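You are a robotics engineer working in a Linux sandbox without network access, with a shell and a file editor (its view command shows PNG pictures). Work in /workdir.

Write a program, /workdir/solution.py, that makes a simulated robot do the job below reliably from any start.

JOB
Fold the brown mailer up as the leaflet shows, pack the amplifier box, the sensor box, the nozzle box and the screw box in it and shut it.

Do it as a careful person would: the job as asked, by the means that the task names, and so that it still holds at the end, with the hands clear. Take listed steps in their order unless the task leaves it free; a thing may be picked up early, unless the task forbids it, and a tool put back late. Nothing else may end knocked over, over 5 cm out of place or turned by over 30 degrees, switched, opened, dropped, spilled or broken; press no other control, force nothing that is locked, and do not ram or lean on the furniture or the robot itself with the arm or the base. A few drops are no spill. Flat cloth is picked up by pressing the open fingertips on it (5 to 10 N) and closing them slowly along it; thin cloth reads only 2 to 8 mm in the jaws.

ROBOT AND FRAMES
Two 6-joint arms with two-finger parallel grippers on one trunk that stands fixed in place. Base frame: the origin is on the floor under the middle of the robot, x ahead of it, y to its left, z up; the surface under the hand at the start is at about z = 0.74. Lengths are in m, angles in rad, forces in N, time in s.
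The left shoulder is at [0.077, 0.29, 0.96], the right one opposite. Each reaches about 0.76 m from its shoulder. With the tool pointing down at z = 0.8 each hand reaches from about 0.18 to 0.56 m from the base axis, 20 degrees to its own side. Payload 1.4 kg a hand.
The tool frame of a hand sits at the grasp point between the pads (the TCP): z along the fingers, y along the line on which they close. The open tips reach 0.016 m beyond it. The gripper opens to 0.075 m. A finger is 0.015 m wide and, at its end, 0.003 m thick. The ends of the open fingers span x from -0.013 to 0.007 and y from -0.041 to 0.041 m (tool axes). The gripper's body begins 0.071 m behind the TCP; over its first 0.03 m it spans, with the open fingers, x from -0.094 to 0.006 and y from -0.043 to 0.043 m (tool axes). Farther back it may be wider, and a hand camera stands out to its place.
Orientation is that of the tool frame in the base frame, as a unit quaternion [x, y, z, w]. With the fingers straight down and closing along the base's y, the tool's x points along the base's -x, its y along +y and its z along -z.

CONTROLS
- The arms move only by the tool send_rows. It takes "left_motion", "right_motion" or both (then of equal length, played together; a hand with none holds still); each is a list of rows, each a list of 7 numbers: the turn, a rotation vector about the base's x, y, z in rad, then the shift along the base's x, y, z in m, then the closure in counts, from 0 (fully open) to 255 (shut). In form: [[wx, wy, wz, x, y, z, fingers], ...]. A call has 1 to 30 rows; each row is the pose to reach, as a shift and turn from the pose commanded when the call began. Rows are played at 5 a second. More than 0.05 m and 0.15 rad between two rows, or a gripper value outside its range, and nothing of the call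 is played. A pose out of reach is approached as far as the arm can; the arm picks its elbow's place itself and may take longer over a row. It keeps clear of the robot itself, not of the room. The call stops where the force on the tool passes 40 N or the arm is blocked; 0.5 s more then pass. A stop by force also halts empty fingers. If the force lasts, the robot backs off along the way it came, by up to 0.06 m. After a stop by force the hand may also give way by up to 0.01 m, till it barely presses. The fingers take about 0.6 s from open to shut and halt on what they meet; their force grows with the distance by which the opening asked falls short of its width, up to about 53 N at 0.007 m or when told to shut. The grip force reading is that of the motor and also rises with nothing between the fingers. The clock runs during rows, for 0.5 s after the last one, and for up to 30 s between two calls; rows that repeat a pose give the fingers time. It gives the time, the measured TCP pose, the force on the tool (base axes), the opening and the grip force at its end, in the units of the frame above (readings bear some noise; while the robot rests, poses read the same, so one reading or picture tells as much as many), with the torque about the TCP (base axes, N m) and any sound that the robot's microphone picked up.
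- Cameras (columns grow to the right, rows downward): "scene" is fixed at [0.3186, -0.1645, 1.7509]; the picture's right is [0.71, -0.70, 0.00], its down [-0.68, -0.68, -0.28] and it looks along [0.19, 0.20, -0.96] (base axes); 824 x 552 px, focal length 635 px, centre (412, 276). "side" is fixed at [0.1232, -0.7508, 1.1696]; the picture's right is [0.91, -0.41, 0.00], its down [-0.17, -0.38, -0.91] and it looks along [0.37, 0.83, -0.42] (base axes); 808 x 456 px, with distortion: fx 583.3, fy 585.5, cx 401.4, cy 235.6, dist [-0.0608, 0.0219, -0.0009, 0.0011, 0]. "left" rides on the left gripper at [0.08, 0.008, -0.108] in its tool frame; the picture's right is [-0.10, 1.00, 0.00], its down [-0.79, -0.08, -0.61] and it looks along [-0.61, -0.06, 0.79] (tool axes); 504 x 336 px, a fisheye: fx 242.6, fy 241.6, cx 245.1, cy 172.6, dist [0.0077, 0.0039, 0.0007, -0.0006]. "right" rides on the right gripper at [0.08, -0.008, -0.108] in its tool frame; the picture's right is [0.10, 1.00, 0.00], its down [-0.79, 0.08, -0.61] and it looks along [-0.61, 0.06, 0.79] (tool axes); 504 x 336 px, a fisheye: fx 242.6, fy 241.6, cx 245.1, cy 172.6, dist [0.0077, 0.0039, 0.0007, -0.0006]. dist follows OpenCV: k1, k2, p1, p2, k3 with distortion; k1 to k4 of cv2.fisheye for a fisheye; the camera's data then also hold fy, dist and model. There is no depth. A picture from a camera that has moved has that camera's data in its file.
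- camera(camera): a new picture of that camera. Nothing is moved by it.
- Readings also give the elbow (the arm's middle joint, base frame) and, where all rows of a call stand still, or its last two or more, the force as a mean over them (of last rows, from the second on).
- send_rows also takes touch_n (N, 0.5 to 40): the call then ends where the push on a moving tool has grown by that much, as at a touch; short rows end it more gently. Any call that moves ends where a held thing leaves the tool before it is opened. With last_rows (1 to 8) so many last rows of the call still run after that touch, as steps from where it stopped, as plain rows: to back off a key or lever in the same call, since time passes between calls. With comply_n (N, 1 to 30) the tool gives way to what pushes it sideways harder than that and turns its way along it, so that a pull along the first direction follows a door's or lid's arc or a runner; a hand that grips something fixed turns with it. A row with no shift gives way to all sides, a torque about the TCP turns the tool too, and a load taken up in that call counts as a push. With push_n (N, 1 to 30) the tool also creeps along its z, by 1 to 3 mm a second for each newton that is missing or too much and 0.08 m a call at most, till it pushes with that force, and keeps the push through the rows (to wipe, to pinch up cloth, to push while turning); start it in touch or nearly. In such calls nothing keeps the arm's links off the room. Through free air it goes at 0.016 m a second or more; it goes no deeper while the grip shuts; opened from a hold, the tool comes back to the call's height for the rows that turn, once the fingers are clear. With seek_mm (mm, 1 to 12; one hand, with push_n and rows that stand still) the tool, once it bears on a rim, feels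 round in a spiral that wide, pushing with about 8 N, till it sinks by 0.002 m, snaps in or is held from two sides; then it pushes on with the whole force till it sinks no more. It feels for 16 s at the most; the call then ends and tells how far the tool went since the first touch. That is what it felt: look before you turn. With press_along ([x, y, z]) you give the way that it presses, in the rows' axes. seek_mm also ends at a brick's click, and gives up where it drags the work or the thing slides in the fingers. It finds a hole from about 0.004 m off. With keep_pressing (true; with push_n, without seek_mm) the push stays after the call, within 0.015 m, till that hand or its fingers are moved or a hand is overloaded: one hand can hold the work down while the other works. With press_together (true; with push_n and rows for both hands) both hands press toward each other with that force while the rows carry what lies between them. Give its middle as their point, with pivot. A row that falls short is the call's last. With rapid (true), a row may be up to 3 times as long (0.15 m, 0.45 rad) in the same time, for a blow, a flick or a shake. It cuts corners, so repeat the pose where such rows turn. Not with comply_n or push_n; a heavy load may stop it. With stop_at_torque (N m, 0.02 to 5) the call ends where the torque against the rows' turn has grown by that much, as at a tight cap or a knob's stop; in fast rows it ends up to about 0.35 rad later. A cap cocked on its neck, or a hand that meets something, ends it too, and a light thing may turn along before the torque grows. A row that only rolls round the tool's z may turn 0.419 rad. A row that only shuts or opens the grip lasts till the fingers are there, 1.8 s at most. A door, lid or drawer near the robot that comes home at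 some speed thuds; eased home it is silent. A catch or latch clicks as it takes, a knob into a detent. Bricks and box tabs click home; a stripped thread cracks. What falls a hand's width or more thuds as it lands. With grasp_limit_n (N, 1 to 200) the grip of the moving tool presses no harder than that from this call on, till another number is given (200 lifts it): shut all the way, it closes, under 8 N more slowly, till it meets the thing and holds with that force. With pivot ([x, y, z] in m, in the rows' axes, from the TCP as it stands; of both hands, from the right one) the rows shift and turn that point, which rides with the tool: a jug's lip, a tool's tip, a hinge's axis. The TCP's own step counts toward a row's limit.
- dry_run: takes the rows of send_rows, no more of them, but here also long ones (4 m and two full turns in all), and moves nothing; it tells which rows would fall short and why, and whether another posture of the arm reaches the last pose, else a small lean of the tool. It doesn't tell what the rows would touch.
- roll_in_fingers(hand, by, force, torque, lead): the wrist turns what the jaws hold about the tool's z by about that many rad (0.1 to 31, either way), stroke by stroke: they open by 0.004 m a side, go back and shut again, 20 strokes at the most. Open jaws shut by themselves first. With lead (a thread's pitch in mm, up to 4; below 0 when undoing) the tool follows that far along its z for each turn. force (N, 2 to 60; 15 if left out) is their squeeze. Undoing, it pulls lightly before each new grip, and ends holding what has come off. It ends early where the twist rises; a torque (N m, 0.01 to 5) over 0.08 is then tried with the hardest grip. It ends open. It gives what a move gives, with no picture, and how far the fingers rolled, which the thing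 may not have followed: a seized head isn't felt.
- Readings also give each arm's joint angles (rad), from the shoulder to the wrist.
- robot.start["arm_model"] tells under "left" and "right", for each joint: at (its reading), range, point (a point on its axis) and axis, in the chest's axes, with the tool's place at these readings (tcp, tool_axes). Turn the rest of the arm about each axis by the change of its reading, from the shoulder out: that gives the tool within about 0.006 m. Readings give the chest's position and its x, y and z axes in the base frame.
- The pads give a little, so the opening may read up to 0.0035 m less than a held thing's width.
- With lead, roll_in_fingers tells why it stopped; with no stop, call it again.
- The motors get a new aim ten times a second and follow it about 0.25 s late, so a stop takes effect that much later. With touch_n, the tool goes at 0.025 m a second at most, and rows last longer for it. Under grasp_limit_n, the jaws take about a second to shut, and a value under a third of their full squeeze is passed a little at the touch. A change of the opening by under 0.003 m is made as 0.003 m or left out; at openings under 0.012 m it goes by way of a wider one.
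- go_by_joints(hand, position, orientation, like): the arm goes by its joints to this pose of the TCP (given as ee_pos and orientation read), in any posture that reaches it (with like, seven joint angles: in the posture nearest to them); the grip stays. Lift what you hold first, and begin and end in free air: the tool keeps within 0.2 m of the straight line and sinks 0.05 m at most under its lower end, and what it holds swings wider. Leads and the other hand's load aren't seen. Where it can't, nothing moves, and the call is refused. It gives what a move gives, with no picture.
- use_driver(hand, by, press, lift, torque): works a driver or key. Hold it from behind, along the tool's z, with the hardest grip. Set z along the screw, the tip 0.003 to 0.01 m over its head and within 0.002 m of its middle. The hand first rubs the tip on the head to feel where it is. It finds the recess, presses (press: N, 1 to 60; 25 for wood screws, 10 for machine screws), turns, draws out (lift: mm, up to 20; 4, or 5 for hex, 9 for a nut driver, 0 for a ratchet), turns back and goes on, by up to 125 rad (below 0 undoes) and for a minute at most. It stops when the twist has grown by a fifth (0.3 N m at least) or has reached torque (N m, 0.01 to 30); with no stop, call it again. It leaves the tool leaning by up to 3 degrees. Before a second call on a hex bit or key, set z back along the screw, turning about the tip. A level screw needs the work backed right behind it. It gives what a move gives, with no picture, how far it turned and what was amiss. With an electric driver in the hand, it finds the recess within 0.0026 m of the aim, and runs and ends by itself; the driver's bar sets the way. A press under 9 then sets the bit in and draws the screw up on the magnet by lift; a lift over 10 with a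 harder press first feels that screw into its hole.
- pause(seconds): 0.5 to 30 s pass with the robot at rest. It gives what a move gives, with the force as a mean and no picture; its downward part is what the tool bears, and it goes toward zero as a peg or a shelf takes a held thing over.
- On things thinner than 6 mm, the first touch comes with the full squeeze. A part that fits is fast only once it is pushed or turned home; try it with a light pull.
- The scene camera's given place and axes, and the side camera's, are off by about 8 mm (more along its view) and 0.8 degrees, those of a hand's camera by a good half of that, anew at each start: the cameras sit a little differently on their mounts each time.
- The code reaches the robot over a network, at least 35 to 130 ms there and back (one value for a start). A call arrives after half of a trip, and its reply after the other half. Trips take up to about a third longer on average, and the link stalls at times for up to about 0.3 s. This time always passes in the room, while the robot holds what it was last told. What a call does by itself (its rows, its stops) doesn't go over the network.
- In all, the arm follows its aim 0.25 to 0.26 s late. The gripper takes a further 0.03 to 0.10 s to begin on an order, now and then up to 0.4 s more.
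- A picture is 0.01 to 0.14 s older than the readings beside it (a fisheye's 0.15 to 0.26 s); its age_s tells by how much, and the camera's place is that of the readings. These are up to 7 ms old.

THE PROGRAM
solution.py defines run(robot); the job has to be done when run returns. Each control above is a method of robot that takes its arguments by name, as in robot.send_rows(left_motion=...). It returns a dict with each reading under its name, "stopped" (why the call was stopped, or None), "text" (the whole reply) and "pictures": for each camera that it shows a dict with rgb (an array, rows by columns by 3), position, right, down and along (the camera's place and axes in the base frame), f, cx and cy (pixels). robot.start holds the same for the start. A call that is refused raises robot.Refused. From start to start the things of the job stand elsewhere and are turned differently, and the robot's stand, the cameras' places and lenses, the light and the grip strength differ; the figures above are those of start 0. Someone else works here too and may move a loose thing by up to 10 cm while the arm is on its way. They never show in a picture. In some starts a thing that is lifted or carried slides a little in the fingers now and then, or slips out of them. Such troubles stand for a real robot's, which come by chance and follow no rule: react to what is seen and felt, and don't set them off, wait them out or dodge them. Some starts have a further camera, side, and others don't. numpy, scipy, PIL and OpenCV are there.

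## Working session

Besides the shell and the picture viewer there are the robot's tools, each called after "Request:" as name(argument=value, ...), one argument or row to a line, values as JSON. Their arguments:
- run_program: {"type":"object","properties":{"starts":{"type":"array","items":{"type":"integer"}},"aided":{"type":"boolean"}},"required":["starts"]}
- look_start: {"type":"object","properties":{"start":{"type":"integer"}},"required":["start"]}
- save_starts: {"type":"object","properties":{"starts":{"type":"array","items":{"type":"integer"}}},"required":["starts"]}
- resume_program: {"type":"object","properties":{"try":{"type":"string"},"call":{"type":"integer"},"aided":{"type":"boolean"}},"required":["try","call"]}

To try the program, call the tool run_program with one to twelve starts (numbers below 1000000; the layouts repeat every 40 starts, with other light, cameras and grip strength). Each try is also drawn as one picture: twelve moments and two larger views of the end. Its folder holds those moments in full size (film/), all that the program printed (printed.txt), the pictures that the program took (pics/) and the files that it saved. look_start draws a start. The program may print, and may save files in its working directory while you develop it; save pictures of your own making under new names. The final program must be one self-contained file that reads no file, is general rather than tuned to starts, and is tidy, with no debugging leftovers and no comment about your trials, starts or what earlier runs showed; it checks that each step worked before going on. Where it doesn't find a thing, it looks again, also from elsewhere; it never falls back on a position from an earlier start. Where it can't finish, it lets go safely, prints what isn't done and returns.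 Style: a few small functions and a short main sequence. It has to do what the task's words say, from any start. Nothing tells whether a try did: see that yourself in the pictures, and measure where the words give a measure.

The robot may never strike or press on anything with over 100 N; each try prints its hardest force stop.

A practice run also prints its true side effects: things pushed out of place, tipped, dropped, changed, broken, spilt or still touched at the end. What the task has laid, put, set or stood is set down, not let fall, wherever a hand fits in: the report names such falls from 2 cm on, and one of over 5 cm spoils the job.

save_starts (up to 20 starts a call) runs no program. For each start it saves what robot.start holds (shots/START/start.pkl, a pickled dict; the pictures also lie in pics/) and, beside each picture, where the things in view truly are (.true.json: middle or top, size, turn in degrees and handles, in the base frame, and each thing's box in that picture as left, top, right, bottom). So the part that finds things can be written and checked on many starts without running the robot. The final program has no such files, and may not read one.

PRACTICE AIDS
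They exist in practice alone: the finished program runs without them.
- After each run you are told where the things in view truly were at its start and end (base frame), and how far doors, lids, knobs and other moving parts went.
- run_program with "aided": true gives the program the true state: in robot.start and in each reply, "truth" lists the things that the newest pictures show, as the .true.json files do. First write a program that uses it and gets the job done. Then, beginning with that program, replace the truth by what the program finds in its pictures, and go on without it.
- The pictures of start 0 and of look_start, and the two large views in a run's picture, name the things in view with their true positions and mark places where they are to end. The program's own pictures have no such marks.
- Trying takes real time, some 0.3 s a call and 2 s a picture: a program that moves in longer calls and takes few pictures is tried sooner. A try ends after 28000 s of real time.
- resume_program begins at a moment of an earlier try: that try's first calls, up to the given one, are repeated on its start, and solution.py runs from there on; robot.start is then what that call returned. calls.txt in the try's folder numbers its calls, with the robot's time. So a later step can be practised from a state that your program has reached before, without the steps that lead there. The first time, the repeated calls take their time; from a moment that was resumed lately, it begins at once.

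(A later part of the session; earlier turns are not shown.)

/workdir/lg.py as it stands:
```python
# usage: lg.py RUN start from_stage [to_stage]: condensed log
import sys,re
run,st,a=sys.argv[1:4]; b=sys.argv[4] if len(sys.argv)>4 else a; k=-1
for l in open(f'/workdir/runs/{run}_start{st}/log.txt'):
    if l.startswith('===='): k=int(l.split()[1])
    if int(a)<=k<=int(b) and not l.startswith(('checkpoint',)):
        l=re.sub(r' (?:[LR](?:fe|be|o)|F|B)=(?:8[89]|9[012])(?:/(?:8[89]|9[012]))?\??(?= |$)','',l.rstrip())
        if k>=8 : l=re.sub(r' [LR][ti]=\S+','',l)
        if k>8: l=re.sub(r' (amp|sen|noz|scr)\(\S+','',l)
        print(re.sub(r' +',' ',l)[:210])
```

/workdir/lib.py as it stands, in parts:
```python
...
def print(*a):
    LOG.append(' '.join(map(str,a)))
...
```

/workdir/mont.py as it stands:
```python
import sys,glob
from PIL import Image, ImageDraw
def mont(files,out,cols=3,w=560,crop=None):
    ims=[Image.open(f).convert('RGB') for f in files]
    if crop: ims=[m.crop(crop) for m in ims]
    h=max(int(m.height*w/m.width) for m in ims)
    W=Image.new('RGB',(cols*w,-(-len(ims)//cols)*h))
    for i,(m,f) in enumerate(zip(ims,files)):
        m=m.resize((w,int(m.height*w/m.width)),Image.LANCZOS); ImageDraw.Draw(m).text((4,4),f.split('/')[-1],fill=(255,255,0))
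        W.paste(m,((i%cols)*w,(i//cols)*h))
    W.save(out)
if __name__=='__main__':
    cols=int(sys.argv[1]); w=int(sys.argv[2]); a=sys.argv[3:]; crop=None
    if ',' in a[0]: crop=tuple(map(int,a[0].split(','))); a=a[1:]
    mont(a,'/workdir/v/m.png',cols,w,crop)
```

```bash
cd /workdir && cat exp.py && cat mk.py && cat src/j_close.py
```

```text
import traceback,time
UNTIL=99
def run(robot):
    t0=time.time(); k=-1
    try:
        if 'CKPT' in globals():
            H,X=load(robot); eye,m,first=X['eye'],X['m'],X['stage']
        else:
            H=Hands(Spy(robot)); view,blank=calibrate(H); eye=Eye(H,view,blank); m=Mailer(blank); first=0
            eye.places=work_places(eye,blank); print('table',eye.table[0]/MM,'offsets',[np.degrees(a.offset) for a in H.both])
        for k in range(first,min(UNTIL,len(STEPS))):
            save(H,str(k),eye=eye,m=m,stage=k); print('====',k,STEPS[k].__name__,'t %.0f real %.0f'%(H.robot.time,time.time()-t0))
            m=STEPS[k](H,eye,m)
        save(H,str(k+1),eye=eye,m=m,stage=k+1); say('END',LOG[-2][:300])
    except Exception as e:
        print(traceback.format_exc()); say('FAILED',k,repr(e)[:300])
    finally:
        flush(); say('real %.0f'%(time.time()-t0))
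# usage: mk.py exp.py [checkpoint.pkl ...]
import sys,glob,base64,zlib,pickle
s=''.join(open(f).read() for f in sorted(glob.glob('/workdir/src/[a-z]_*.py')))
open('/workdir/lib.py','w').write(s+open('/workdir/src/dev.py').read())
if len(sys.argv)>1:
    s+=open('/workdir/src/dev.py').read()
    if len(sys.argv)>2:
        bs=[open(f,'rb').read() for f in sys.argv[2:]]
        s+=f"CKPT={[base64.b64encode(zlib.compress(b)) for b in bs]!r}\n"; print('resume at call',[pickle.loads(b)['n'] for b in bs])
    s+=open(sys.argv[1]).read(); compile(s,'s','exec'); open('/workdir/solution.py','w').write(s)


# ---------------------------------------------------------------- wings, flap and lid

def sideways(mailer, side, inward, forward, yaw=90):
    """The attitude of a hand that comes from one side, with its closing line across the front wall."""
    return mailer.place[:3, :3] @ turn([0, -np.radians(forward), 0]) @ attitude(-yaw * side, inward, -90 * side)


def near_finger(shape, panel, spot, R, side, opening, force):
    """A waypoint on which the finger nearer to the robot pushes a panel on, and into the jaws once it is past upright."""
    push = force * shape.bent({panel: min(shape.angles[panel], 95)}).normal(panel)
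    return pose(R, shape.point(panel, *spot) + R[:, 1] * side * opening * MM / 2), opening * MM, push


def front_grip(mailer, arm):
    return pose(sideways(mailer, arm.side, 57, 0), apply(mailer.place, MM * np.array([-54, 48 * arm.side, 47])))


def hold_front(hands, mailer, arm):
    T = front_grip(mailer, arm)
    hands.travel({arm: [(above(back_off(T, 130), 60), 0.03), above(back_off(T, 20), 40)]})
    hands.move({arm: [T, SHUT, T, T, 12 * DOWN]}, speed=0.08)


def leave_front(hands, mailer, arm):
    T = front_grip(mailer, arm)
    hands.move({arm: [SLACK, 0.025, above(back_off(T, 40), 15), above(back_off(T, 150), 40)]})


# The lid's angle and the wing's or flap's, the opening, the hand's lean inward and forward, its yaw, and the push.
WING = [(-18, 25, 70, 58, -5, 90, 0), (-18, 55, 60, 58, -5, 90, 1), (-18, 80, 45, 58, -8, 90, 3.5), (-20, 105, 47, 58, -10, 90, 5),
        (-20, 125, 39, 58, -12, 90, 6), (-18, 150, 24, 58, -14, 90, 5), (-16, 178, 3, 58, -14, 90, 2)]
WING_BACK = [(-14, 150, 30, 58, -14, 90, 0), (-16, 110, 60, 58, -10, 90, 0), (-18, 70, 60, 58, -5, 90, 0)]
FLAP = [(-30, 35, 60, 30, 15, 90, 0), (-5, 60, 70, 30, 12, 90, 2), (6, 74, 75, 30, 4, 90, 4.5), (10, 88, 72, 30, -5, 90, 6)]


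def lid_path(mailer, side, panel, spot, rows):
    return [near_finger(mailer.bent({"lid": lid, panel: angle}), panel, spot, sideways(mailer, side, *attitude_), side, opening, force)
            for lid, angle, opening, *attitude_, force in rows]


def wing_grip(mailer, side, lid, angle):
    shape, wing = mailer.bent({"lid": lid, ("wing", side): angle}), ("wing", side)
    R = shape.frame(wing)[:3, :3] @ turn([0, np.pi / 2, 0]) @ attitude(-90 * side, 55, -90 * side)
    return pose(R, shape.point(wing, 156, 97 * side, 1.5))


def bend_wing(hands, mailer, arm):
    """Pinch a wing and wrench it round, so that it stays about half folded."""
    grip = lambda lid, angle: wing_grip(mailer, arm.side, lid, angle)
    first, last = grip(mailer.angles["lid"], 0), grip(-18, 60)
    hands.travel({arm: [(above(back_off(first, 130), 20), OPEN), back_off(first, 60)]})
    hands.move({arm: [first, 0.03, SHUT, first, *[grip(-18, angle) for angle in (20, 45, 70, 92, 112)]]})
    dbg(hands, 'wrenched', ('side', arm.name))
    hands.move({arm: [grip(-18, 85), last, 0.045, back_off(last, 75)]})


def fold_wing(hands, mailer, arm):
    side = arm.side
    path, back = (lid_path(mailer, side, ("wing", side), (166, 114 * side), rows) for rows in (WING, WING_BACK))
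    first, last = path[0][0], back[-1][0]
    hands.travel({arm: [(back_off(first, 50), 0.07)]})
    hands.move({arm: path}, speed=0.08)
    dbg(hands, 'flat')
    hands.move({arm: back + [back_off(last, 60), above(back_off(last, 130), 40)]})


def wrench_path(mailer, side):
    return [(pose(sideways(mailer, side, 28, max(0, lid + flap)), shape.point("flap", 232, 33 * side, 1.5)), -force * shape.normal("lid"))
            for lid, flap, force in ((mailer.angles["lid"], 0, 0), (-26, 28, 2), (-32, 55, 4), (-38, 80, 5), (-42, 104, 5), (-32, 60, 0))
            for shape in [mailer.bent({"lid": lid, "flap": flap})]]


def bend_flap(hands, mailer, arm):
    path = wrench_path(mailer, arm.side)
    first, last = path[0][0], path[-1][0]
    hands.travel({arm: [(above(back_off(first, 90), 10), OPEN), back_off(first, 60)]})
    hands.move({arm: [first, 0.03, (path[1][0], SHUT), path[1], *path[2:-1]]})
    dbg(hands, 'wrenched')
    hands.move({arm: [path[-1], 0.05, back_off(last, 70)]})


def v_grip(mailer, side, lid, flap, reach, forward):
    """The pose and opening with which the fingertips hold lid and flap in a V, so far from their crease."""
    shape, R = mailer.bent({"lid": lid, "flap": flap}), sideways(mailer, side, 30, forward)
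    tip, across = shape.point("flap", 217 + reach, 30 * side), side * R[:, 1]
    opening = (shape.point("lid", 181, 0) - tip) @ shape.normal("lid") / (across @ shape.normal("lid"))
    return pose(R, tip + across * opening / 2 - 0.004 * R[:, 0]), opening


def felt_v(mailer, arm):
    """The lid's and the flap's angle and the fingers' reach, as the fingertips' places tell them."""
    tips = apply(arm.true_pose(), [(0.004, end * arm.side * arm.width / 2, 0) for end in (1, -1)])
    angles, reach = {}, {}
    for tip, (panel, hinge) in zip(tips, (("lid", 112), ("flap", 217))):
        u, _, z = apply(inverse(mailer.bent({"lid": 0, "flap": 0} | angles).frame(panel)), tip) / MM - [hinge, 0, 1.5]
        reach[panel] = np.hypot(u, z)
        angles[panel] = np.degrees(np.arctan2(z, u) + 1.5 / reach[panel])
    print('   felt', angles, reach)
    return angles["lid"], angles["flap"], reach["flap"]


def onto_hinge(mailer, T, force):
    return force * unit(mailer.point("lid", 112, 0) - T[:3, 3] + along(mailer.place, 0, apply(inverse(mailer.place), T[:3, 3])[1], 0))


def form_v(hands, mailer, arm):
    side = arm.side
    path = lid_path(mailer, side, "flap", (254, 30 * side), FLAP)
    hands.travel({arm: [(above(path[0][0], 45), 0.06)]})
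    hands.move({arm: path}, speed=0.08)
    dbg(hands, 'pulled')
    T, opening = v_grip(mailer, side, 17, 106, 36, -12)
    hands.move({arm: [(T, opening, onto_hinge(mailer, T, 7) + 2 * DOWN), T]}, speed=0.05)
    dbg(hands, 'V0')
    lid, flap, reach = felt_v(mailer, arm)
    for _ in range(3):
        if flap < 117:
            T, opening = v_grip(mailer, side, lid, 123, reach, lid - 29)
            hands.move({arm: [(T, min(opening, arm.width - 0.003), onto_hinge(mailer, T, 7) + DOWN), T]}, speed=0.05)
            dbg(hands, 'V')
            lid, flap, reach = felt_v(mailer, arm)
    return lid, flap, reach


def shut_lid(hands, mailer, arm):
    side = arm.side
    lid, flap, reach = form_v(hands, mailer, arm)
    grip = lambda angle: v_grip(mailer, side, angle, flap, reach, 0.8 * (angle - 29))[0]
    hands.move({arm: [(grip(lid), 3 * DOWN)]}, speed=0.05)
    leave_front(hands, mailer, hands.other(arm))
    dbg(hands, 'alone'); felt_v(mailer, arm)
    hands.move({arm: [(grip(angle), 4 * DOWN) for angle in np.linspace(lid, 54, 4)[1:]]}, speed=0.06)
    dbg(hands, 'over'); felt_v(mailer, arm)
    hands.move({arm: [grip(62), grip(69)]}, speed=0.05)
    dbg(hands, 'in'); felt_v(mailer, arm)
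    hands.move({arm: press_lid_path(mailer, side)}, speed=0.05)
    dbg(hands, 'shut')
    hands.pause(20)
    hands.move({arm: [SLACK, above(arm.goal, 10)]}, speed=0.03)
    park(hands)
    dbg(hands, 'end')
    hands.pause(30)
    dbg(hands, 'later')


def press_lid_path(mailer, side):
    path = []
    for lid, opening, forward, force in ((71, 43, 22, 4), (73, 56, 4, 5), (82, 58, -3, 6), (90, 58, 0, 8), (90, 58, 0, 14)):
        shape, R = mailer.bent({"lid": lid}), sideways(mailer, side, 25, forward)
        path.append((pose(R, shape.point("lid", 181, 30 * side) - R[:, 1] * side * opening * MM / 2), opening * MM, force * shape.normal("lid")))
    return path
```

Request:
resume_program(
  try="091_start3",
  call=343,
  aided=true,
)

```text
start 3: the program ran to its end; ended at 933 s after 31 calls; force stops 4, the hardest at 40 N; side effects: none; picture: runs/092_start3/film.png
truly, at the start (base frame, m): brown mailer middle [0.37, 0.06, 0.741], turned -101.0 degrees; amplifier box middle [0.54, 0.353, 0.749], turned 74.0 degrees; brown mailer inside top [0.374, 0.06, 0.743], turned -101.0 degrees; sensor box middle [0.427, 0.378, 0.749], turned -149.0 degrees; nozzle box middle [0.456, -0.18, 0.749], turned 13.0 degrees; screw box middle [0.587, -0.23, 0.749], turned -46.0 degrees; brown mailer right inner wall middle [0.333, -0.122, 0.741], turned to 0.0 degrees (shut 90.0, open 0.0); brown mailer right wall top middle [0.339, -0.091, 0.741], turned to 0.0 degrees (shut 90.0, open 0.0); brown mailer right outer wall middle [0.346, -0.06, 0.741], turned to -0.0 degrees (shut 90.0, open 0.0); brown mailer right front ear middle [0.268, -0.035, 0.741], turned to -0.0 degrees (shut 90.0, open 0.0); brown mailer right back ear middle [0.428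, -0.067, 0.741], turned to 0.0 degrees (shut 90.0, open 0.0); brown mailer front wall middle [0.289, 0.077, 0.741], turned to 0.0 degrees (shut 90.0, open 0.0); brown mailer right lid wing middle [0.511, -0.073, 0.741], turned to 0.0 degrees (shut 90.0, open 0.0); brown mailer back wall middle [0.452, 0.044, 0.741], turned to -0.0 degrees (shut 90.0, open 0.0); brown mailer lid middle [0.531, 0.028, 0.741], turned to -0.0 degrees (shut 90.0, open 0.0); spare lead coupler middle [0.238, 0.898, 0.807], turned 0.0 degrees
truly, at the end (base frame, m): brown mailer middle [0.41, 0.082, 0.742], turned -164.0 degrees; amplifier box middle [0.542, 0.386, 0.749], turned -1.0 degrees; brown mailer inside top [0.411, 0.079, 0.743], turned -164.0 degrees; sensor box middle [0.427, 0.378, 0.749], turned -149.0 degrees; nozzle box middle [0.529, -0.236, 0.749], turned -31.0 degrees; screw box middle [0.587, -0.23, 0.749], turned -46.0 degrees; blue t-shirt middle [0.478, -0.552, 0.73], its own corners (two of the hem, then the upper outer ends) [[0.555, -0.368, 0.722], [0.627, -0.443, 0.722], [0.454, -0.552, 0.733], [0.508, -0.568, 0.729]], the middle of its top edge [0.684, -0.665, 0.732], 29% lying open; spare lead coupler middle [0.238, 0.898, 0.807], turned 0.0 degrees; brown mailer right front ear middle [0.279, 0.13, 0.742], turned to 0.1 degrees (shut 90.0, open 0.0); spare lead coupler middle [0.178, 0.916, 0.807], turned 0.0 degrees
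truly, parts that move: brown mailer right inner wall turns from 90 (shut) to 0 (open) degrees: 0 at the start, 0 to 0 on the way, -0 at the end; brown mailer right wall top turns from 90 (shut) to 0 (open) degrees: 0 at the start, -0.1 to 0 on the way, -0 at the end; brown mailer right outer wall turns from 90 (shut) to 0 (open) degrees: -0 at the start, -0 to 0.1 on the way, 0 at the end; brown mailer right front ear turns from 90 (shut) to 0 (open) degrees: -0 at the start, -0 to 0.2 on the way, 0.1 at the end; brown mailer right back ear turns from 90 (shut) to 0 (open) degrees: 0 at the start, 0 to 0.4 on the way, 0.3 at the end; brown mailer front wall turns from 90 (shut) to 0 (open) degrees: 0 at the start, -0.5 to 0.1 on the way, 0 at the end; brown mailer right lid wing turns from 90 (shut) to 0 (open) degrees: 0 at the start, 0 to 0.6 on the way, -0 at the end; brown mailer back wall turns from 90 (shut) to 0 (open) degrees: -0 at the start, -0 to 0.2 on the way, -0 at the end
FAILED 10 Failed('the mailer does not look as it should')
real 113
```

```bash
cd /workdir && python3 lg.py 092 3 10 | grep -v 'right tip' | cut -c1-260
```

```text
==== 10 shut t 0 real 0
 TXT 365 ["right hand out of reach, approached as far as the arm can: row 1 (row 1: the arm can't take that pose from this posture; short by 0.018 m and 0.087 rad)"]
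 TXT 369 ['left hand out of reach, approached as far as the arm can: row 2 (row 2: joint 6 at its end (1 is at the shoulder); short by 0.019 m and 0.07 rad)']
[373] wrenched: | ([0.41, 0.082, 0.742], -74.0, 0)
 left tip [ 77.5 108. 124.4] goal [ 92.1 106.4 144.6] F [1.2 0.9 3.4] w 0.0 g 38.7 rot 4.3
[377] pulled: | ([0.41, 0.082, 0.742], -74.0, 0)
 left tip [ 64.1 32.1 132. ] goal [ 74.4 32.1 156.1] F [-3.6 -5.6 0.3] w 72.7 g 0.1 rot 3.7
[379] V0: | ([0.41, 0.082, 0.742], -74.0, 0)
 left tip [ 64.5 27.2 110.9] goal [ 71.9 10.4 139.2] F [-0.2 -2.1 0.6] w 41.8 g 0.1 rot 4.6
 felt {'lid': np.float64(9.65714963572675), 'flap': np.float64(141.08009582312195)} {'lid': np.float64(46.63119223953885), 'flap': np.float64(58.596028272268896)}
[382] alone: | ([0.41, 0.082, 0.742], -74.0, 0)
 left tip [71.1 23.5 96.9] goal [ 75.9 24.7 108.7] F [-5.9 -7.2 -0.5] w 41.8 g 0.0 rot 1.8
 felt {'lid': np.float64(19.086843188367563), 'flap': np.float64(148.1182868882497)} {'lid': np.float64(31.24094065952161), 'flap': np.float64(59.82988424673967)}
[384] over: | ([0.41, 0.082, 0.742], -74.0, 0)
 left tip [ 50.6 -10.2 51. ] goal [69.6 2.1 74.3] F [ 4.4 5.8 -1.9] w 41.8 g 0.1 rot 5.4
 felt {'lid': np.float64(97.52279989697428), 'flap': np.float64(170.63732963430402)} {'lid': np.float64(45.97527009685902), 'flap': np.float64(18.22032105471855)}
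[386] in: | ([0.41, 0.082, 0.742], -74.0, 0)
 left tip [ 49.5 -12.2 34.9] goal [69.5 1.5 60.5] F [1.6 2.3 2.1] w 41.8 g 0.0 rot 5.9
 felt {'lid': np.float64(110.39553046808616), 'flap': np.float64(170.59940963957854)} {'lid': np.float64(51.866339039869295), 'flap': np.float64(12.158199018033377)}
[388] shut: | ([0.41, 0.082, 0.742], -74.0, 0)
 left tip [ 14.7 -63.3 26.9] goal [ 53.2 -43.7 61. ] F [-2.5 -2.8 2.9] w 58.7 g 0.0 rot 8.7
[392] end: | ([0.41, 0.082, 0.742], -74.0, 0)
[394] later: | ([0.41, 0.082, 0.742], -74.0, 0)
Traceback (most recent call last):
 File "solution.py", line 1821, in run
 m=STEPS[k](H,eye,m)
 File "solution.py", line 1697, in shut
 return eye.mailer(mailer.place, CLOSED, WINGS_IN)
 ~~~~~~~~~~^^^^^^^^^^^^^^^^^^^^^^^^^^^^^^^^
 File "solution.py", line 1781, in mailer_logged
 m=_mailer(eye,place,*shapes); H=eye.hands; spy=H.robot
 File "solution.py", line 858, in mailer
 raise Failed("the mailer does not look as it should")
<run_path>.Failed: the mailer does not look as it should
```

View /workdir/runs/092_start3/film.png

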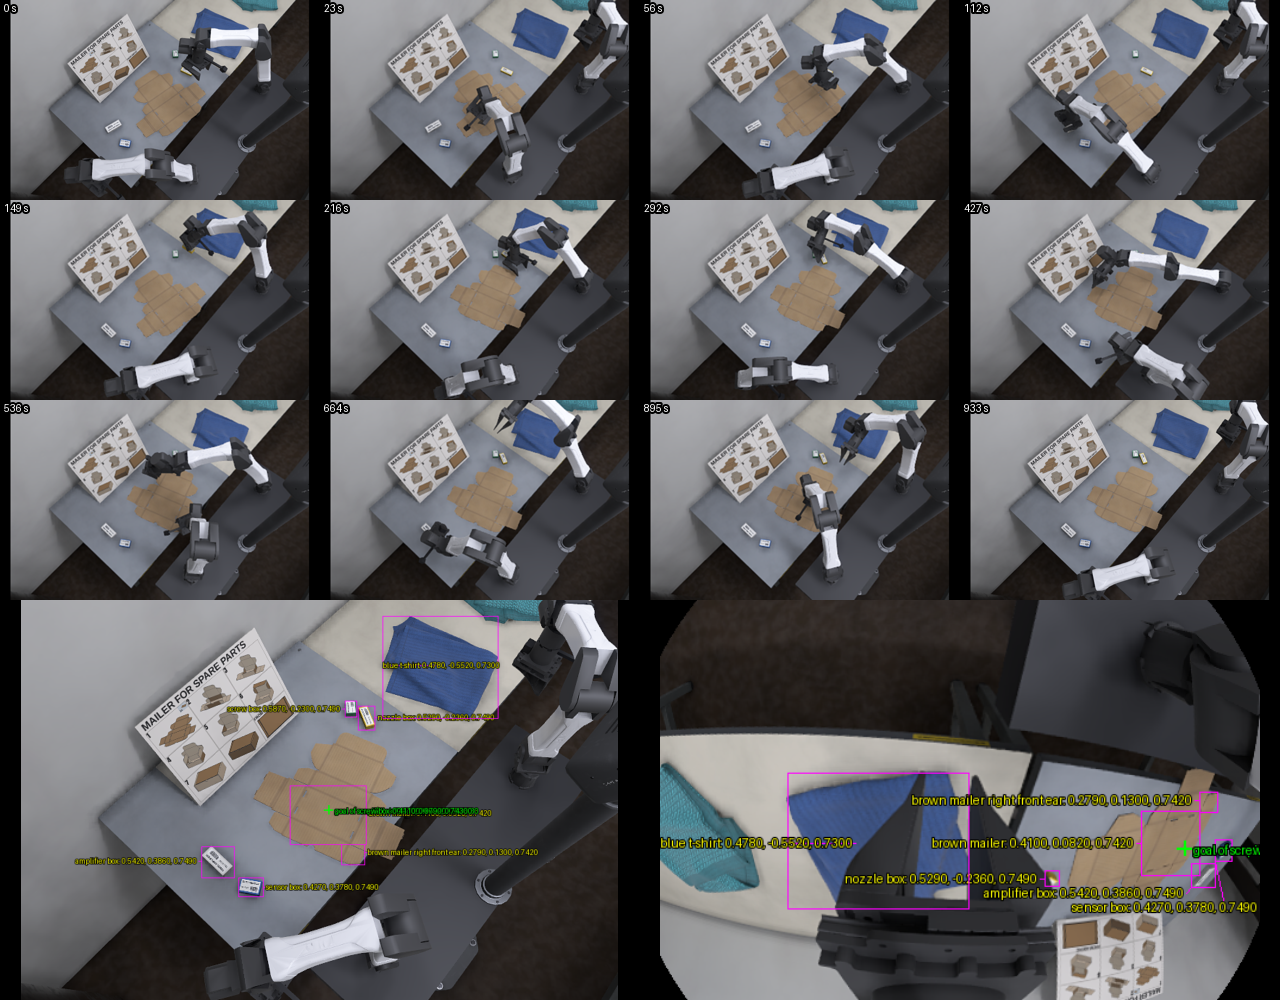

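```bash
cd /workdir && ls runs/092_start3 | head -30; head -c 1500 runs/092_start3/calls.txt; echo; wc -l runs/092_start3/calls.txt runs/091_start3/calls.txt; python3 lg.py 091 3 0 2 | cut -c1-200 | head -70
```

```text
calls.txt
ck_10.pkl
film
film.png
log.txt
looks.pkl
pics
printed.txt
s372_side.jpg
s376_side.jpg
s378_side.jpg
s381_side.jpg
s383_side.jpg
s385_side.jpg
s387_side.jpg
s391_side.jpg
s393_side.jpg
solution.py
1 1.2 s go_by_joints
2 3.0 s go_by_joints
3 3.1 s camera
4 4.8 s go_by_joints
5 5.9 s pause
6 6.0 s camera
7 7.0 s go_by_joints
8 8.1 s pause
9 8.1 s camera
10 9.4 s go_by_joints
11 10.5 s pause
12 10.6 s camera
13 12.2 s go_by_joints
14 13.3 s pause
15 13.4 s camera
16 14.5 s go_by_joints
17 15.6 s pause
18 15.7 s camera
19 17.1 s go_by_joints
20 18.1 s pause
21 18.2 s camera
22 19.6 s go_by_joints
23 20.7 s pause
24 20.8 s camera
25 22.1 s go_by_joints
26 23.2 s pause
27 23.3 s camera
28 24.5 s go_by_joints
29 25.6 s pause
30 25.7 s camera
31 26.8 s go_by_joints
32 27.8 s pause
33 27.9 s camera
34 29.1 s go_by_joints
35 30.1 s pause
36 30.2 s camera
37 31.6 s go_by_joints
38 32.6 s pause
39 32.7 s camera
40 34.6 s go_by_joints
41 35.7 s pause
42 35.8 s camera
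43 37.2 s go_by_joints
44 38.7 s go_by_joints
45 39.8 s pause
46 39.9 s camera
47 40.9 s go_by_joints
48 42.0 s pause
49 42.1 s camera
50 43.4 s go_by_joints
51 44.5 s pause
52 44.6 s camera
53 46.3 s go_by_joints
54 47.4 s pause
55 47.5 s camera
56 48.7 s go_by_joints
57 49.8 s pause
58 49.9 s camera
59 51.3 s go_by_joints
60 52.4 s pause
61 52.5 s camera
62 54.0 s go_by_joints
63 55.1 s pause
64 55.2 s camera
65 56.4 s go_by_joints
66 57.5 s pause
67 57.6 s camera
68 58.7 s go_by_joints
69 59.8 s pause
70 59.9 s camera
71 61.0 s go_by_joints
72 62.1 s pause
73 62.2 s camera
74 63.4 s go_by_joints
75 64.5 s pause
76 64.6 s camera
77 66.6 s go_by_joints
78 67.7 s pause
79 67.8 s camera
80 69.8 s go_by_joints
81 70.6 s 
  374 runs/092_start3/calls.txt
  343 runs/091_start3/calls.txt
  717 total
==== 0 make_room t 72 real 188
 box amplifier 0.86 [540.5 353.7]
 box nozzle 0.79 [ 458.5 -181.3]
 box screw 0.79 [ 591.5 -230.3]
 box sensor 0.72 [427.5 378.7]
park amplifier left [547.5 388.7]
 hand sees amplifier 0.71 [ 1. -4.]
 box amplifier 0.82 [543.5 387.7]
 box nozzle 0.79 [ 458.5 -181.3]
 box screw 0.79 [ 591.5 -230.3]
 box sensor 0.72 [427.5 378.7]
park nozzle right [ 527.5 -271.3]
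 hand sees nozzle 0.83 [-3. 2.]
 box amplifier 0.82 [543.5 387.7]
 box nozzle 0.78 [ 529.5 -269.3]
 box screw 0.76 [ 591.5 -230.3]
 box sensor 0.72 [426.5 378.7]
[110] SEE q0.98 [371.5 59.7] -11.1 err [ 1.5 -0.3] -0.1
==== 1 lay_sideways t 159 real 295
[115] SEE q0.98 [392.7 56.9] -47.2 err [ 1.7 -1.1] -0.2
[120] SEE q0.98 [400. 61.5] -76.5 err [ 1. -0.5] 0.5
[124] SEE q0.98 [424.9 62. ] -87.0 err [-0.1 -0. ] 1.0 Rfe=10/-0?
==== 2 raise_back t 212 real 348
[130] lifted: lid=7 | ([0.425, 0.064, 0.741], -88.0, 0)
 left tip [-7.4 -3.9 -2.4] goal [-8. -0.4 4. ] F [-4. -1.3 14.5] w 0.0 g 39.7 rot 1.0
[134] swung: F=1 B=71 lid=16 flap=-14 | ([0.424, 0.062, 0.742], -88.0, 1)
 left tip [-6.9 -3.2 -1.6] goal [-10. 0.7 4. ] F [-1.2 -1.7 13.1] w 0.0 g 39.6 rot 0.8
 right tip [ 79.1 0.1 179.1] goal [ 75.6 2.2 182.4] F [ 9.8 -15.3 -7.6] w 2.2 g 52.0 rot 1.2
[136] let go: F=1 B=29 lid=16? | ([0.424, 0.062, 0.741], -88.0, 0)
 left tip [-6.9 -3.2 -2.2] goal [-10. 0.7 4. ] F [-4. -2. 14.7] w 0.0 g 39.7 rot 0.9
[139] 138: Rbe=-8 F=1 B=139 lid=5 Lbe=-8 | ([0.425, 0.063, 0.741], -86.0, 0)
 left tip [-6.3 -3.7 -2.2] goal [-9. -0. 4.] F [-2.8 -2. 13.8] w 0.0 g 40.0 rot 0.8
 right tip [23. -4.9 24.6] goal [18.8 -0.5 36.1] F [ 8.2 -6. 14.8] w 0.0 g 37.1 rot 1.2
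[142] lid back: Rbe=-11 F=1 B=141 lid=-46 Lbe=-11 flap=-1 | ([0.424, 0.064, 0.741], -86.0, 0)
 left tip [ 0.2 0.9 131.8] goal [ 1.2 0.8 134.6] F [-2.7 1.4 -3.7] w 0.0 g 40.5 rot 0.9
 right tip [23.6 -4.3 22.5] goal [19.9 0.4 36.1] F [ 5.9 -3.3 14.8] w 0.0 g 36.0 rot 1.4
[146] flat: Rbe=-77 F=1 B=162 lid=-24 Lbe=-77 flap=-1 | ([0.424, 0.064, 0.741], -86.0, 0)
 right tip [21.3 -4.9 18.1] goal [15. 0.5 30. ] F [ 4.5 0.1 21.6] w 0.0 g 36.2 rot 1.5
[150] SEE q0.98 [423.1 67.9] -86.3 err [ 1.1 -1.1] -0.3 B=95/95? lid=-21/-23? Lbe=-41/-44? Rbe=-48/-44?
```

```bash
cd /workdir && paste <(cut -c1-40 runs/091_start3/calls.txt) <(cut -c1-40 runs/092_start3/calls.txt) | sed -n '98,116p'
```

```text
98 141.1 s camera	98 141.2 s camera
99 143.1 s send_rows	99 143.2 s send_rows
100 146.6 s send_rows	100 146.7 s send_rows
101 148.0 s send_rows	101 148.1 s send_rows
102 149.2 s send_rows	102 149.3 s send_rows
103 150.2 s send_rows	103 150.3 s send_rows
104 152.0 s send_rows	104 152.2 s send_rows
105 153.9 s send_rows	105 154.4 s send_rows
106 155.1 s send_rows	106 155.4 s send_rows
107 158.9 s send_rows	107 159.2 s send_rows
108 159.0 s camera	108 159.3 s camera
109 164.1 s camera	109 164.4 s camera
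110 168.6 s send_rows	110 169.4 s send_rows
111 175.4 s send_rows	111 176.2 s send_rows
112 176.4 s send_rows	112 177.2 s send_rows
113 180.3 s send_rows	113 181.2 s send_rows
114 180.4 s camera	114 181.2 s camera
115 185.1 s send_rows	115 185.9 s send_rows
116 191.8 s send_rows	116 191.5 s send_rows
```

Request:
resume_program(
  try="091_start6",
  call=363,
  aided=true,
)

```text
start 6: the program ran to its end; ended at 1088 s after 27 calls; force stops 0; side effects: none; picture: runs/093_start6/film.png
truly, at the start (base frame, m): brown mailer middle [0.489, 0.006, 0.741], turned 99.0 degrees; amplifier box middle [0.408, 0.4, 0.749], turned 81.0 degrees; brown mailer inside top [0.485, 0.005, 0.743], turned 99.0 degrees; sensor box middle [0.568, 0.329, 0.749], turned -23.0 degrees; nozzle box middle [0.413, -0.201, 0.749], turned -34.0 degrees; screw box middle [0.649, -0.242, 0.749], turned 148.0 degrees; blue t-shirt middle [0.528, -0.552, 0.73], its own corners (two of the hem, then the upper outer ends) [[0.605, -0.368, 0.722], [0.677, -0.443, 0.722], [0.504, -0.552, 0.733], [0.558, -0.568, 0.729]], the middle of its top edge [0.734, -0.665, 0.732], 29% lying open; brown mailer left lid wing middle [0.342, -0.122, 0.741], turned to 0.0 degrees (shut 90.0, open 0.0); brown mailer left back ear middle [0.426, -0.119, 0.741], turned to 0.0 degrees (shut 90.0, open 0.0); brown mailer left inner wall middle [0.518, -0.179, 0.741], turned to 0.0 degrees (shut 90.0, open 0.0); brown mailer left wall top middle [0.513, -0.147, 0.741], turned to 0.0 degrees (shut 90.0, open 0.0); brown mailer right inner wall middle [0.46, 0.19, 0.741], turned to 0.0 degrees (shut 90.0, open 0.0)
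truly, at the end (base frame, m): brown mailer middle [0.429, -0.005, 0.741], turned -86.0 degrees; amplifier box middle [0.43, 0.049, 0.752], turned 1.0 degrees; brown mailer inside top [0.433, -0.005, 0.743], turned -86.0 degrees; sensor box middle [0.459, -0.003, 0.752], turned -88.0 degrees; nozzle box middle [0.438, -0.058, 0.752], turned 8.0 degrees; screw box middle [0.409, -0.013, 0.752], turned 95.0 degrees; spare lead plug middle [0.063, 0.898, 0.816], turned 0.0 degrees; blue t-shirt middle [0.528, -0.552, 0.73], its own corners (two of the hem, then the upper outer ends) [[0.605, -0.368, 0.722], [0.677, -0.443, 0.722], [0.504, -0.552, 0.733], [0.558, -0.568, 0.729]], the middle of its top edge [0.734, -0.665, 0.732], 29% lying open; spare lead coupler middle [0.288, 0.898, 0.807], turned 0.0 degrees
truly, parts that move: brown mailer left lid wing turns from 90 (shut) to 0 (open) degrees: 0 at the start, 0 to 172 on the way, 90.5 at the end; brown mailer left back ear turns from 90 (shut) to 0 (open) degrees: 0 at the start, -78.5 to 146.3 on the way, 89.5 at the end; brown mailer left inner wall turns from 90 (shut) to 0 (open) degrees: 0 at the start, 0 to 108.1 on the way, 92.5 at the end; brown mailer left wall top turns from 90 (shut) to 0 (open) degrees: 0 at the start, -0.1 to 98 on the way, 86.7 at the end; brown mailer right inner wall turns from 90 (shut) to 0 (open) degrees: 0 at the start, 0 to 110.6 on the way, 92 at the end; brown mailer right wall top turns from 90 (shut) to 0 (open) degrees: 0 at the start, 0 to 98.2 on the way, 87.3 at the end; brown mailer right outer wall turns from 90 (shut) to 0 (open) degrees: -0 at the start, -0 to 90.3 on the way, 89.5 at the end; brown mailer right back ear turns from 90 (shut) to 0 (open) degrees: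 0 at the start, -78.5 to 143.5 on the way, 89.5 at the end
END [391] SEE q0.96 [427.3  -4.9] 4.3 err [-1.7  0.1] 0.3 F=90/91? B=89/91? lid=81/81? flap=69/46? Lfe=90/90? Rfe=90/90? Lbe=90/90? Rbe=90/90? Lw=90/90? Rw=90/90? Lo=90/90? Ro=90/90? Lt=90/87? Rt=90/87? Li=90/92? Ri=90/92? amp(5,54,12,-3,t0) sen(30,-0,12,88,t0) noz(5,-53,12,4,t0) scr(-21,-7,12,-89,t0)
real 99
```

```bash
cd /workdir && python3 lg.py 093 6 10 | cut -c1-220
```

```text
==== 10 shut t 0 real 0
[369] wrenched: Lw=91 Rw=90? lid=-33 flap=95 | ([0.427, -0.012, 0.741], 0.0, 0)
 left tip [114.1 37. 146. ] goal [110.6 34.8 144.6] F [-1.6 0.8 7.9] w 2.0 g 54.4 rot 0.5
 right tip [-55.7 -50.6 44. ] goal [-53.8 -47.3 47. ] F [ 1.6 -1.4 17.2] w 2.3 g 54.7 rot 0.5
[373] pulled: Lw=91 Rw=90 lid=19 flap=84 | ([0.427, -0.011, 0.741], 0.0, 0)
 left tip [ 32.5 33.9 150.5] goal [ 34.4 30.3 156.1] F [-5.2 1.5 3.9] w 71.8 g 0.9 rot 1.7
 right tip [-55.8 -51.5 44. ] goal [-53.8 -48.3 47. ] F [ 0. -2.3 16.3] w 2.3 g 54.6 rot 0.5
[375] V0: Lw=91 Rw=90 lid=28 flap=114 | ([0.427, -0.011, 0.741], 0.0, 0)
 left tip [ 12.7 34. 129.4] goal [ 12.8 26.7 139.2] F [-6.3 2.1 6.1] w 42.1 g 2.2 rot 2.3
 right tip [-55.8 -51.6 43.9] goal [-53.8 -48.3 47. ] F [ 0.8 -1.4 16.3] w 2.3 g 55.2 rot 0.5
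 felt {'lid': np.float64(19.490218084759526), 'flap': np.float64(117.19369915403415)} {'lid': np.float64(66.70349025965426), 'flap': np.float64(37.57577524101668)}
[378] alone: Lw=91 Rw=90? lid=33 flap=105 | ([0.433, -0.01, 0.741], 3.0, 0)
 left tip [ -2.8 30.7 123.8] goal [ 7.2 25.4 131.5] F [ 4.8 -1.3 2.5] w 42.1 g 1.1 rot 3.4
 felt {'lid': np.float64(29.821572811508677), 'flap': np.float64(112.6873009070747)} {'lid': np.float64(66.54170880216931), 'flap': np.float64(32.46610417330856)}
[380] over: Lw=90 Rw=90? lid=60 flap=102 | ([0.433, -0.01, 0.741], 3.0, 0)
 left tip [-29.4 30.5 90. ] goal [-23.7 26.8 93.5] F [ 2.4 -1.9 3.8] w 41.7 g 1.5 rot 1.8
 felt {'lid': np.float64(60.080405694054846), 'flap': np.float64(110.12361101822911)} {'lid': np.float64(67.97604627151199), 'flap': np.float64(30.99370558425104)}
[382] in: Lw=90 Rw=90? lid=60 flap=107 | ([0.445, -0.018, 0.741], 3.0, 0)
 left tip [-33.1 29.7 85.2] goal [-40.2 35.6 73.1] F [ 0.2 2.1 11.9] w 42.1 g 4.1 rot 2.4
 felt {'lid': np.float64(56.8726762495519), 'flap': np.float64(126.47489216798628)} {'lid': np.float64(62.68424873776238), 'flap': np.float64(45.06504131508068)}
[384] shut: Lw=90 Rw=90? lid=86 flap=41 | ([0.429, -0.004, 0.741], 4.0, 0)
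 left tip [-50.7 32. 62.2] goal [-44.7 26. 61. ] F [-5.5 3.8 15.1] w 58.5 g 0.1 rot 1.2
[388] end: Lw=90? Rw=90? lid=81? flap=46? | ([0.429, -0.005, 0.741], 4.0, 0)
[390] later: Lw=90? Rw=90? lid=81? flap=46? | ([0.429, -0.005, 0.741], 4.0, 0)
[391] SEE q0.96 [427.3 -4.9] 4.3 err [-1.7 0.1] 0.3 lid=81/81? flap=69/46? Lw=90/90? Rw=90/90?
```

```bash
cd /workdir && ls runs/093_start6/*.jpg && cat src/dev.py | head -110
```

```text
runs/093_start6/s368_side.jpg
runs/093_start6/s372_side.jpg
runs/093_start6/s374_side.jpg
runs/093_start6/s377_side.jpg
runs/093_start6/s379_side.jpg
runs/093_start6/s381_side.jpg
runs/093_start6/s383_side.jpg
runs/093_start6/s387_side.jpg
runs/093_start6/s389_side.jpg
# ---- dev only
import pickle, base64, zlib
np.set_printoptions(precision=1, suppress=True, linewidth=200)
class Spy:
    def __init__(s, robot, n=0):
        s.r, s.n, s.start, s.Refused, s.T, s.log, s.last = robot, n, robot.start, robot.Refused, {}, [], robot.start
        s.time = 0; s.note(robot.start)
    def note(s, r):
        for t in r.get('truth', []): s.T[t['name'].replace('brown mailer ', '')] = dict(t, n=s.n)
    def __getattr__(s, k):
        def f(**a):
            s.n += 1
            r = getattr(s.r, k)(**a); s.note(r)
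            if 'left_force' in r: s.last = r
            s.time = r.get('time_s', s.time)
            if r.get('stopped'): print('  STOP', s.n, k, r['stopped'][:75])
            odd = [l for l in r['text'].split('\n') if k != 'camera' and not l.startswith(('left_', 'right_', 'chest', 'time_s', 'left joints', 'right joints', 'stops so far', 'stopped in'))]
            if odd: print('  TXT', s.n, odd)
            return r
        return f
SHORT = {'front wall':'F','back wall':'B','lid':'lid','tuck flap':'flap'}
for _s in ('left','right'):
    for _a,_b in (('front ear','fe'),('back ear','be'),('outer wall','o'),('wall top','t'),('inner wall','i'),('lid wing','w')): SHORT[_s+' '+_a]=_s[0].upper()+_b
def true_mailer(spy):
    b = spy.T['brown mailer']; return flat(*b['centre'][:2], np.radians(b['yaw'] + 90))
def report(H, label='', M=None, arms=()):
    spy = H.robot; b = spy.T.get('brown mailer')
    s = ' '.join(f"{SHORT[k]}={t['now']:.0f}" + ('' if t['n'] == spy.n else '?') for k, t in spy.T.items() if k in SHORT and abs(t['now']) > .6)
    print(f'[{spy.n}] {label}:', s, '|', b and (b['centre'], b['yaw'] + 90, b['tilt']))
    for a in arms:
        print('     ', a.name, 'tip', apply(inverse(M), a.true_pose()[:3, 3]) / MM, 'goal', apply(inverse(M), a.goal[:3, 3]) / MM, 'F', a.force @ M[:3, :3], 'w %.1f' % (a.width / MM), 'g %.1f' % spy.last[a.name+'_finger_force'], 'rot %.1f' % np.degrees(gap(a.goal, a.true_pose())[1]))
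def snap(H, *names):
    k = H.robot.n
    for n in names:
        p = H.picture(n); cv2.imwrite(f's{k:03d}_{n}.jpg', p['rgb'][..., ::-1], [cv2.IMWRITE_JPEG_QUALITY, 95])
LOG=[]; LOOKS_LOG=[]; say=print
def print(*a):
    LOG.append(' '.join(map(str,a)))
def flush():
    open('log.txt','w').write('\n'.join(LOG)+'\n'); pickle.dump(LOOKS_LOG,open('looks.pkl','wb'))
def save(H, name, **extra):
    if 'eye' in extra: extra['eye']={k:v for k,v in extra['eye'].__dict__.items() if k!='hands'}
    if 'm' in extra: extra['m']=(extra['m'].place,extra['m'].angles)
    d = dict(n=H.robot.n, arms=[a.__dict__ for a in H.both], extra=extra, T=H.robot.T)
    pickle.dump(d, open(f'ck_{name}.pkl', 'wb')); print('checkpoint', name, H.robot.n)
def load(robot):
    d = min((pickle.loads(zlib.decompress(base64.b64decode(c))) for c in CKPT), key=lambda d: sum(
        np.linalg.norm((a['reading']@inverse(TO_TIP))[:3,3]-robot.start[a['name']+'_ee_pos']) for a in d['arms']))
    H = Hands.__new__(Hands); H.robot = Spy(robot, d['n']); H.heard = ''; H.robot.T = d['T']
    H.both = tuple(Arm.__new__(Arm) for _ in range(2)); H.left, H.right = H.both
    for a, x in zip(H.both, d['arms']): a.push = SLACK; a.lapsed = False; a.lost = True; a.bearing = FINGERTIPS; a.__dict__.update(x); a.limits[ELBOW,0]=LEAST_BEND; a.base=a.base if a.base.ndim==2 else pose(p=a.base)
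    X=d['extra']
    if 'eye' in X: e=Eye.__new__(Eye); e.__dict__.update(X['eye']); e.hands=H; X['eye']=e; X['m']=Mailer(*X['m'])
    return H, X
def trace(H, M, cuts, cams=(), minlen=4):
    """Split the next long moves at these waypoint numbers and report."""
    def move(paths, **k):
        n = max(map(len, paths.values()))
        if n < minlen: return Hands.move(H, paths, **k)
        cs = [0] + [c for c in cuts if c < n] + [n]
        for a, b in zip(cs, cs[1:]):
            r = Hands.move(H, {arm: p[a:b] or [arm.goal] for arm, p in paths.items()}, **k)
            if cams: snap(H, *cams)
            report(H, 'wp%d' % b, M, list(paths))
            if r: return r
    H.move = move
def untrace(H): H.__dict__.pop('move', None)
KEYS = {'F':'front','B':'back','lid':'lid','flap':'flap'}
for _s,_g in (('L',1),('R',-1)):
    for _a,_b in (('fe','front ear'),('be','back ear'),('o','outer'),('t','top'),('i','inner'),('w','wing')): KEYS[_s+_a]=(_b,_g)
def truth(H, *cams):
    snap(H, *(cams or ('scene','side'))); spy=H.robot
    return Mailer(true_mailer(spy), {KEYS[SHORT[k]]: t['now'] for k, t in spy.T.items() if k in SHORT})
def dbg(H,label,cams=('side',)):
    snap(H,*cams); report(H,label,true_mailer(H.robot),[a for a in H.both if np.linalg.norm(a.push)>0])
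def res(H,a,label):
    print('   ',H.robot.n,a.name,label,'miss',(a.true_pose()[:3,3]-a.goal[:3,3])/MM,'dq',np.round(np.degrees(a.goal_joints-a.offset-a.joints),2).tolist(),'lead',np.round(np.degrees(a.lead),1).tolist(),'w %.1f g %.1f'%(a.width/MM,H.robot.last[a.name+'_finger_force']))
NAMES={v:k for k,v in KEYS.items()}
_mailer=Eye.mailer
def mailer_logged(eye,place,*shapes):
    m=_mailer(eye,place,*shapes); H=eye.hands; spy=H.robot
    LOOKS_LOG.append(dict(n=spy.n,place=place,shapes=shapes,joints=[a.joints for a in H.both],got=(m.place,m.angles),T=dict(spy.T),t=spy.time))
    out=f'[{spy.n}] SEE q{eye.quality:.2f} {m.place[:2,3]/MM} {np.degrees(yaw_of(m.place)):.1f}'
    if 'brown mailer' in spy.T:
        t=true_mailer(spy); out+=f' err {(m.place[:2,3]-t[:2,3])/MM} {np.degrees(wrap(yaw_of(m.place)-yaw_of(t))):.1f}'
    ta={KEYS[SHORT[k]]: t for k, t in spy.T.items() if k in SHORT}
    for k,a in m.angles.items():
        t=ta.get(k)
        if k!='floor' and (abs(a)>8 or (t and abs(t['now'])>8)): out+=f" {NAMES[k]}={a:.0f}"+(f"/{t['now']:.0f}"+'?'*(t['n']!=spy.n) if t else '')
    print(out+box_report(H)); return m
Eye.mailer=mailer_logged

def dbg_shots(H,seen,shots,blank,fit):
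    spy=H.robot; t=true_mailer(spy) if 'brown mailer' in spy.T else None
    pickle.dump(dict(seen={a.name:v for a,v in seen.items()},arms=[a.__dict__ for a in H.both],blank=blank,fit=fit,true=t),open('cal.pkl','wb'))
    for a in H.both:
        e=np.array([(fit@c@inverse(a.lens))[:3,3]-a.forward(q+a.offset)[:3,3] for q,c in seen[a]])/MM
        print('cal',a.name,len(seen[a]),'/',len(shots[a]),'rms',np.sqrt((e**2).mean(0)),'max %.1f'%np.abs(e).max(),np.degrees(a.offset))
def box_report(H):
    spy=H.robot; out=''
    if 'brown mailer' not in spy.T: return out
    M=true_mailer(spy)
    for k,t in spy.T.items():
        if k.endswith(' box'):
            p=apply(inverse(M),t['centre'])/MM
            if abs(p[0])<70 and abs(p[1])<100: out+=f" {k[:3]}({p[0]:.0f},{p[1]:.0f},{p[2]:.0f},{np.degrees(wrap(np.radians(t['yaw'])-yaw_of(M),np.pi)):.0f},t{t['tilt']})"
    return out
```

```bash
cd /workdir/runs/093_start6 && python3 -c "
from PIL import Image
im=Image.open('s389_side.jpg'); print(im.size)
" && cd /workdir && python3 mont.py 3 420 runs/093_start6/s37[2479]_side.jpg runs/093_start6/s381_side.jpg runs/093_start6/s389_side.jpg
```

```text
(808, 456)
```

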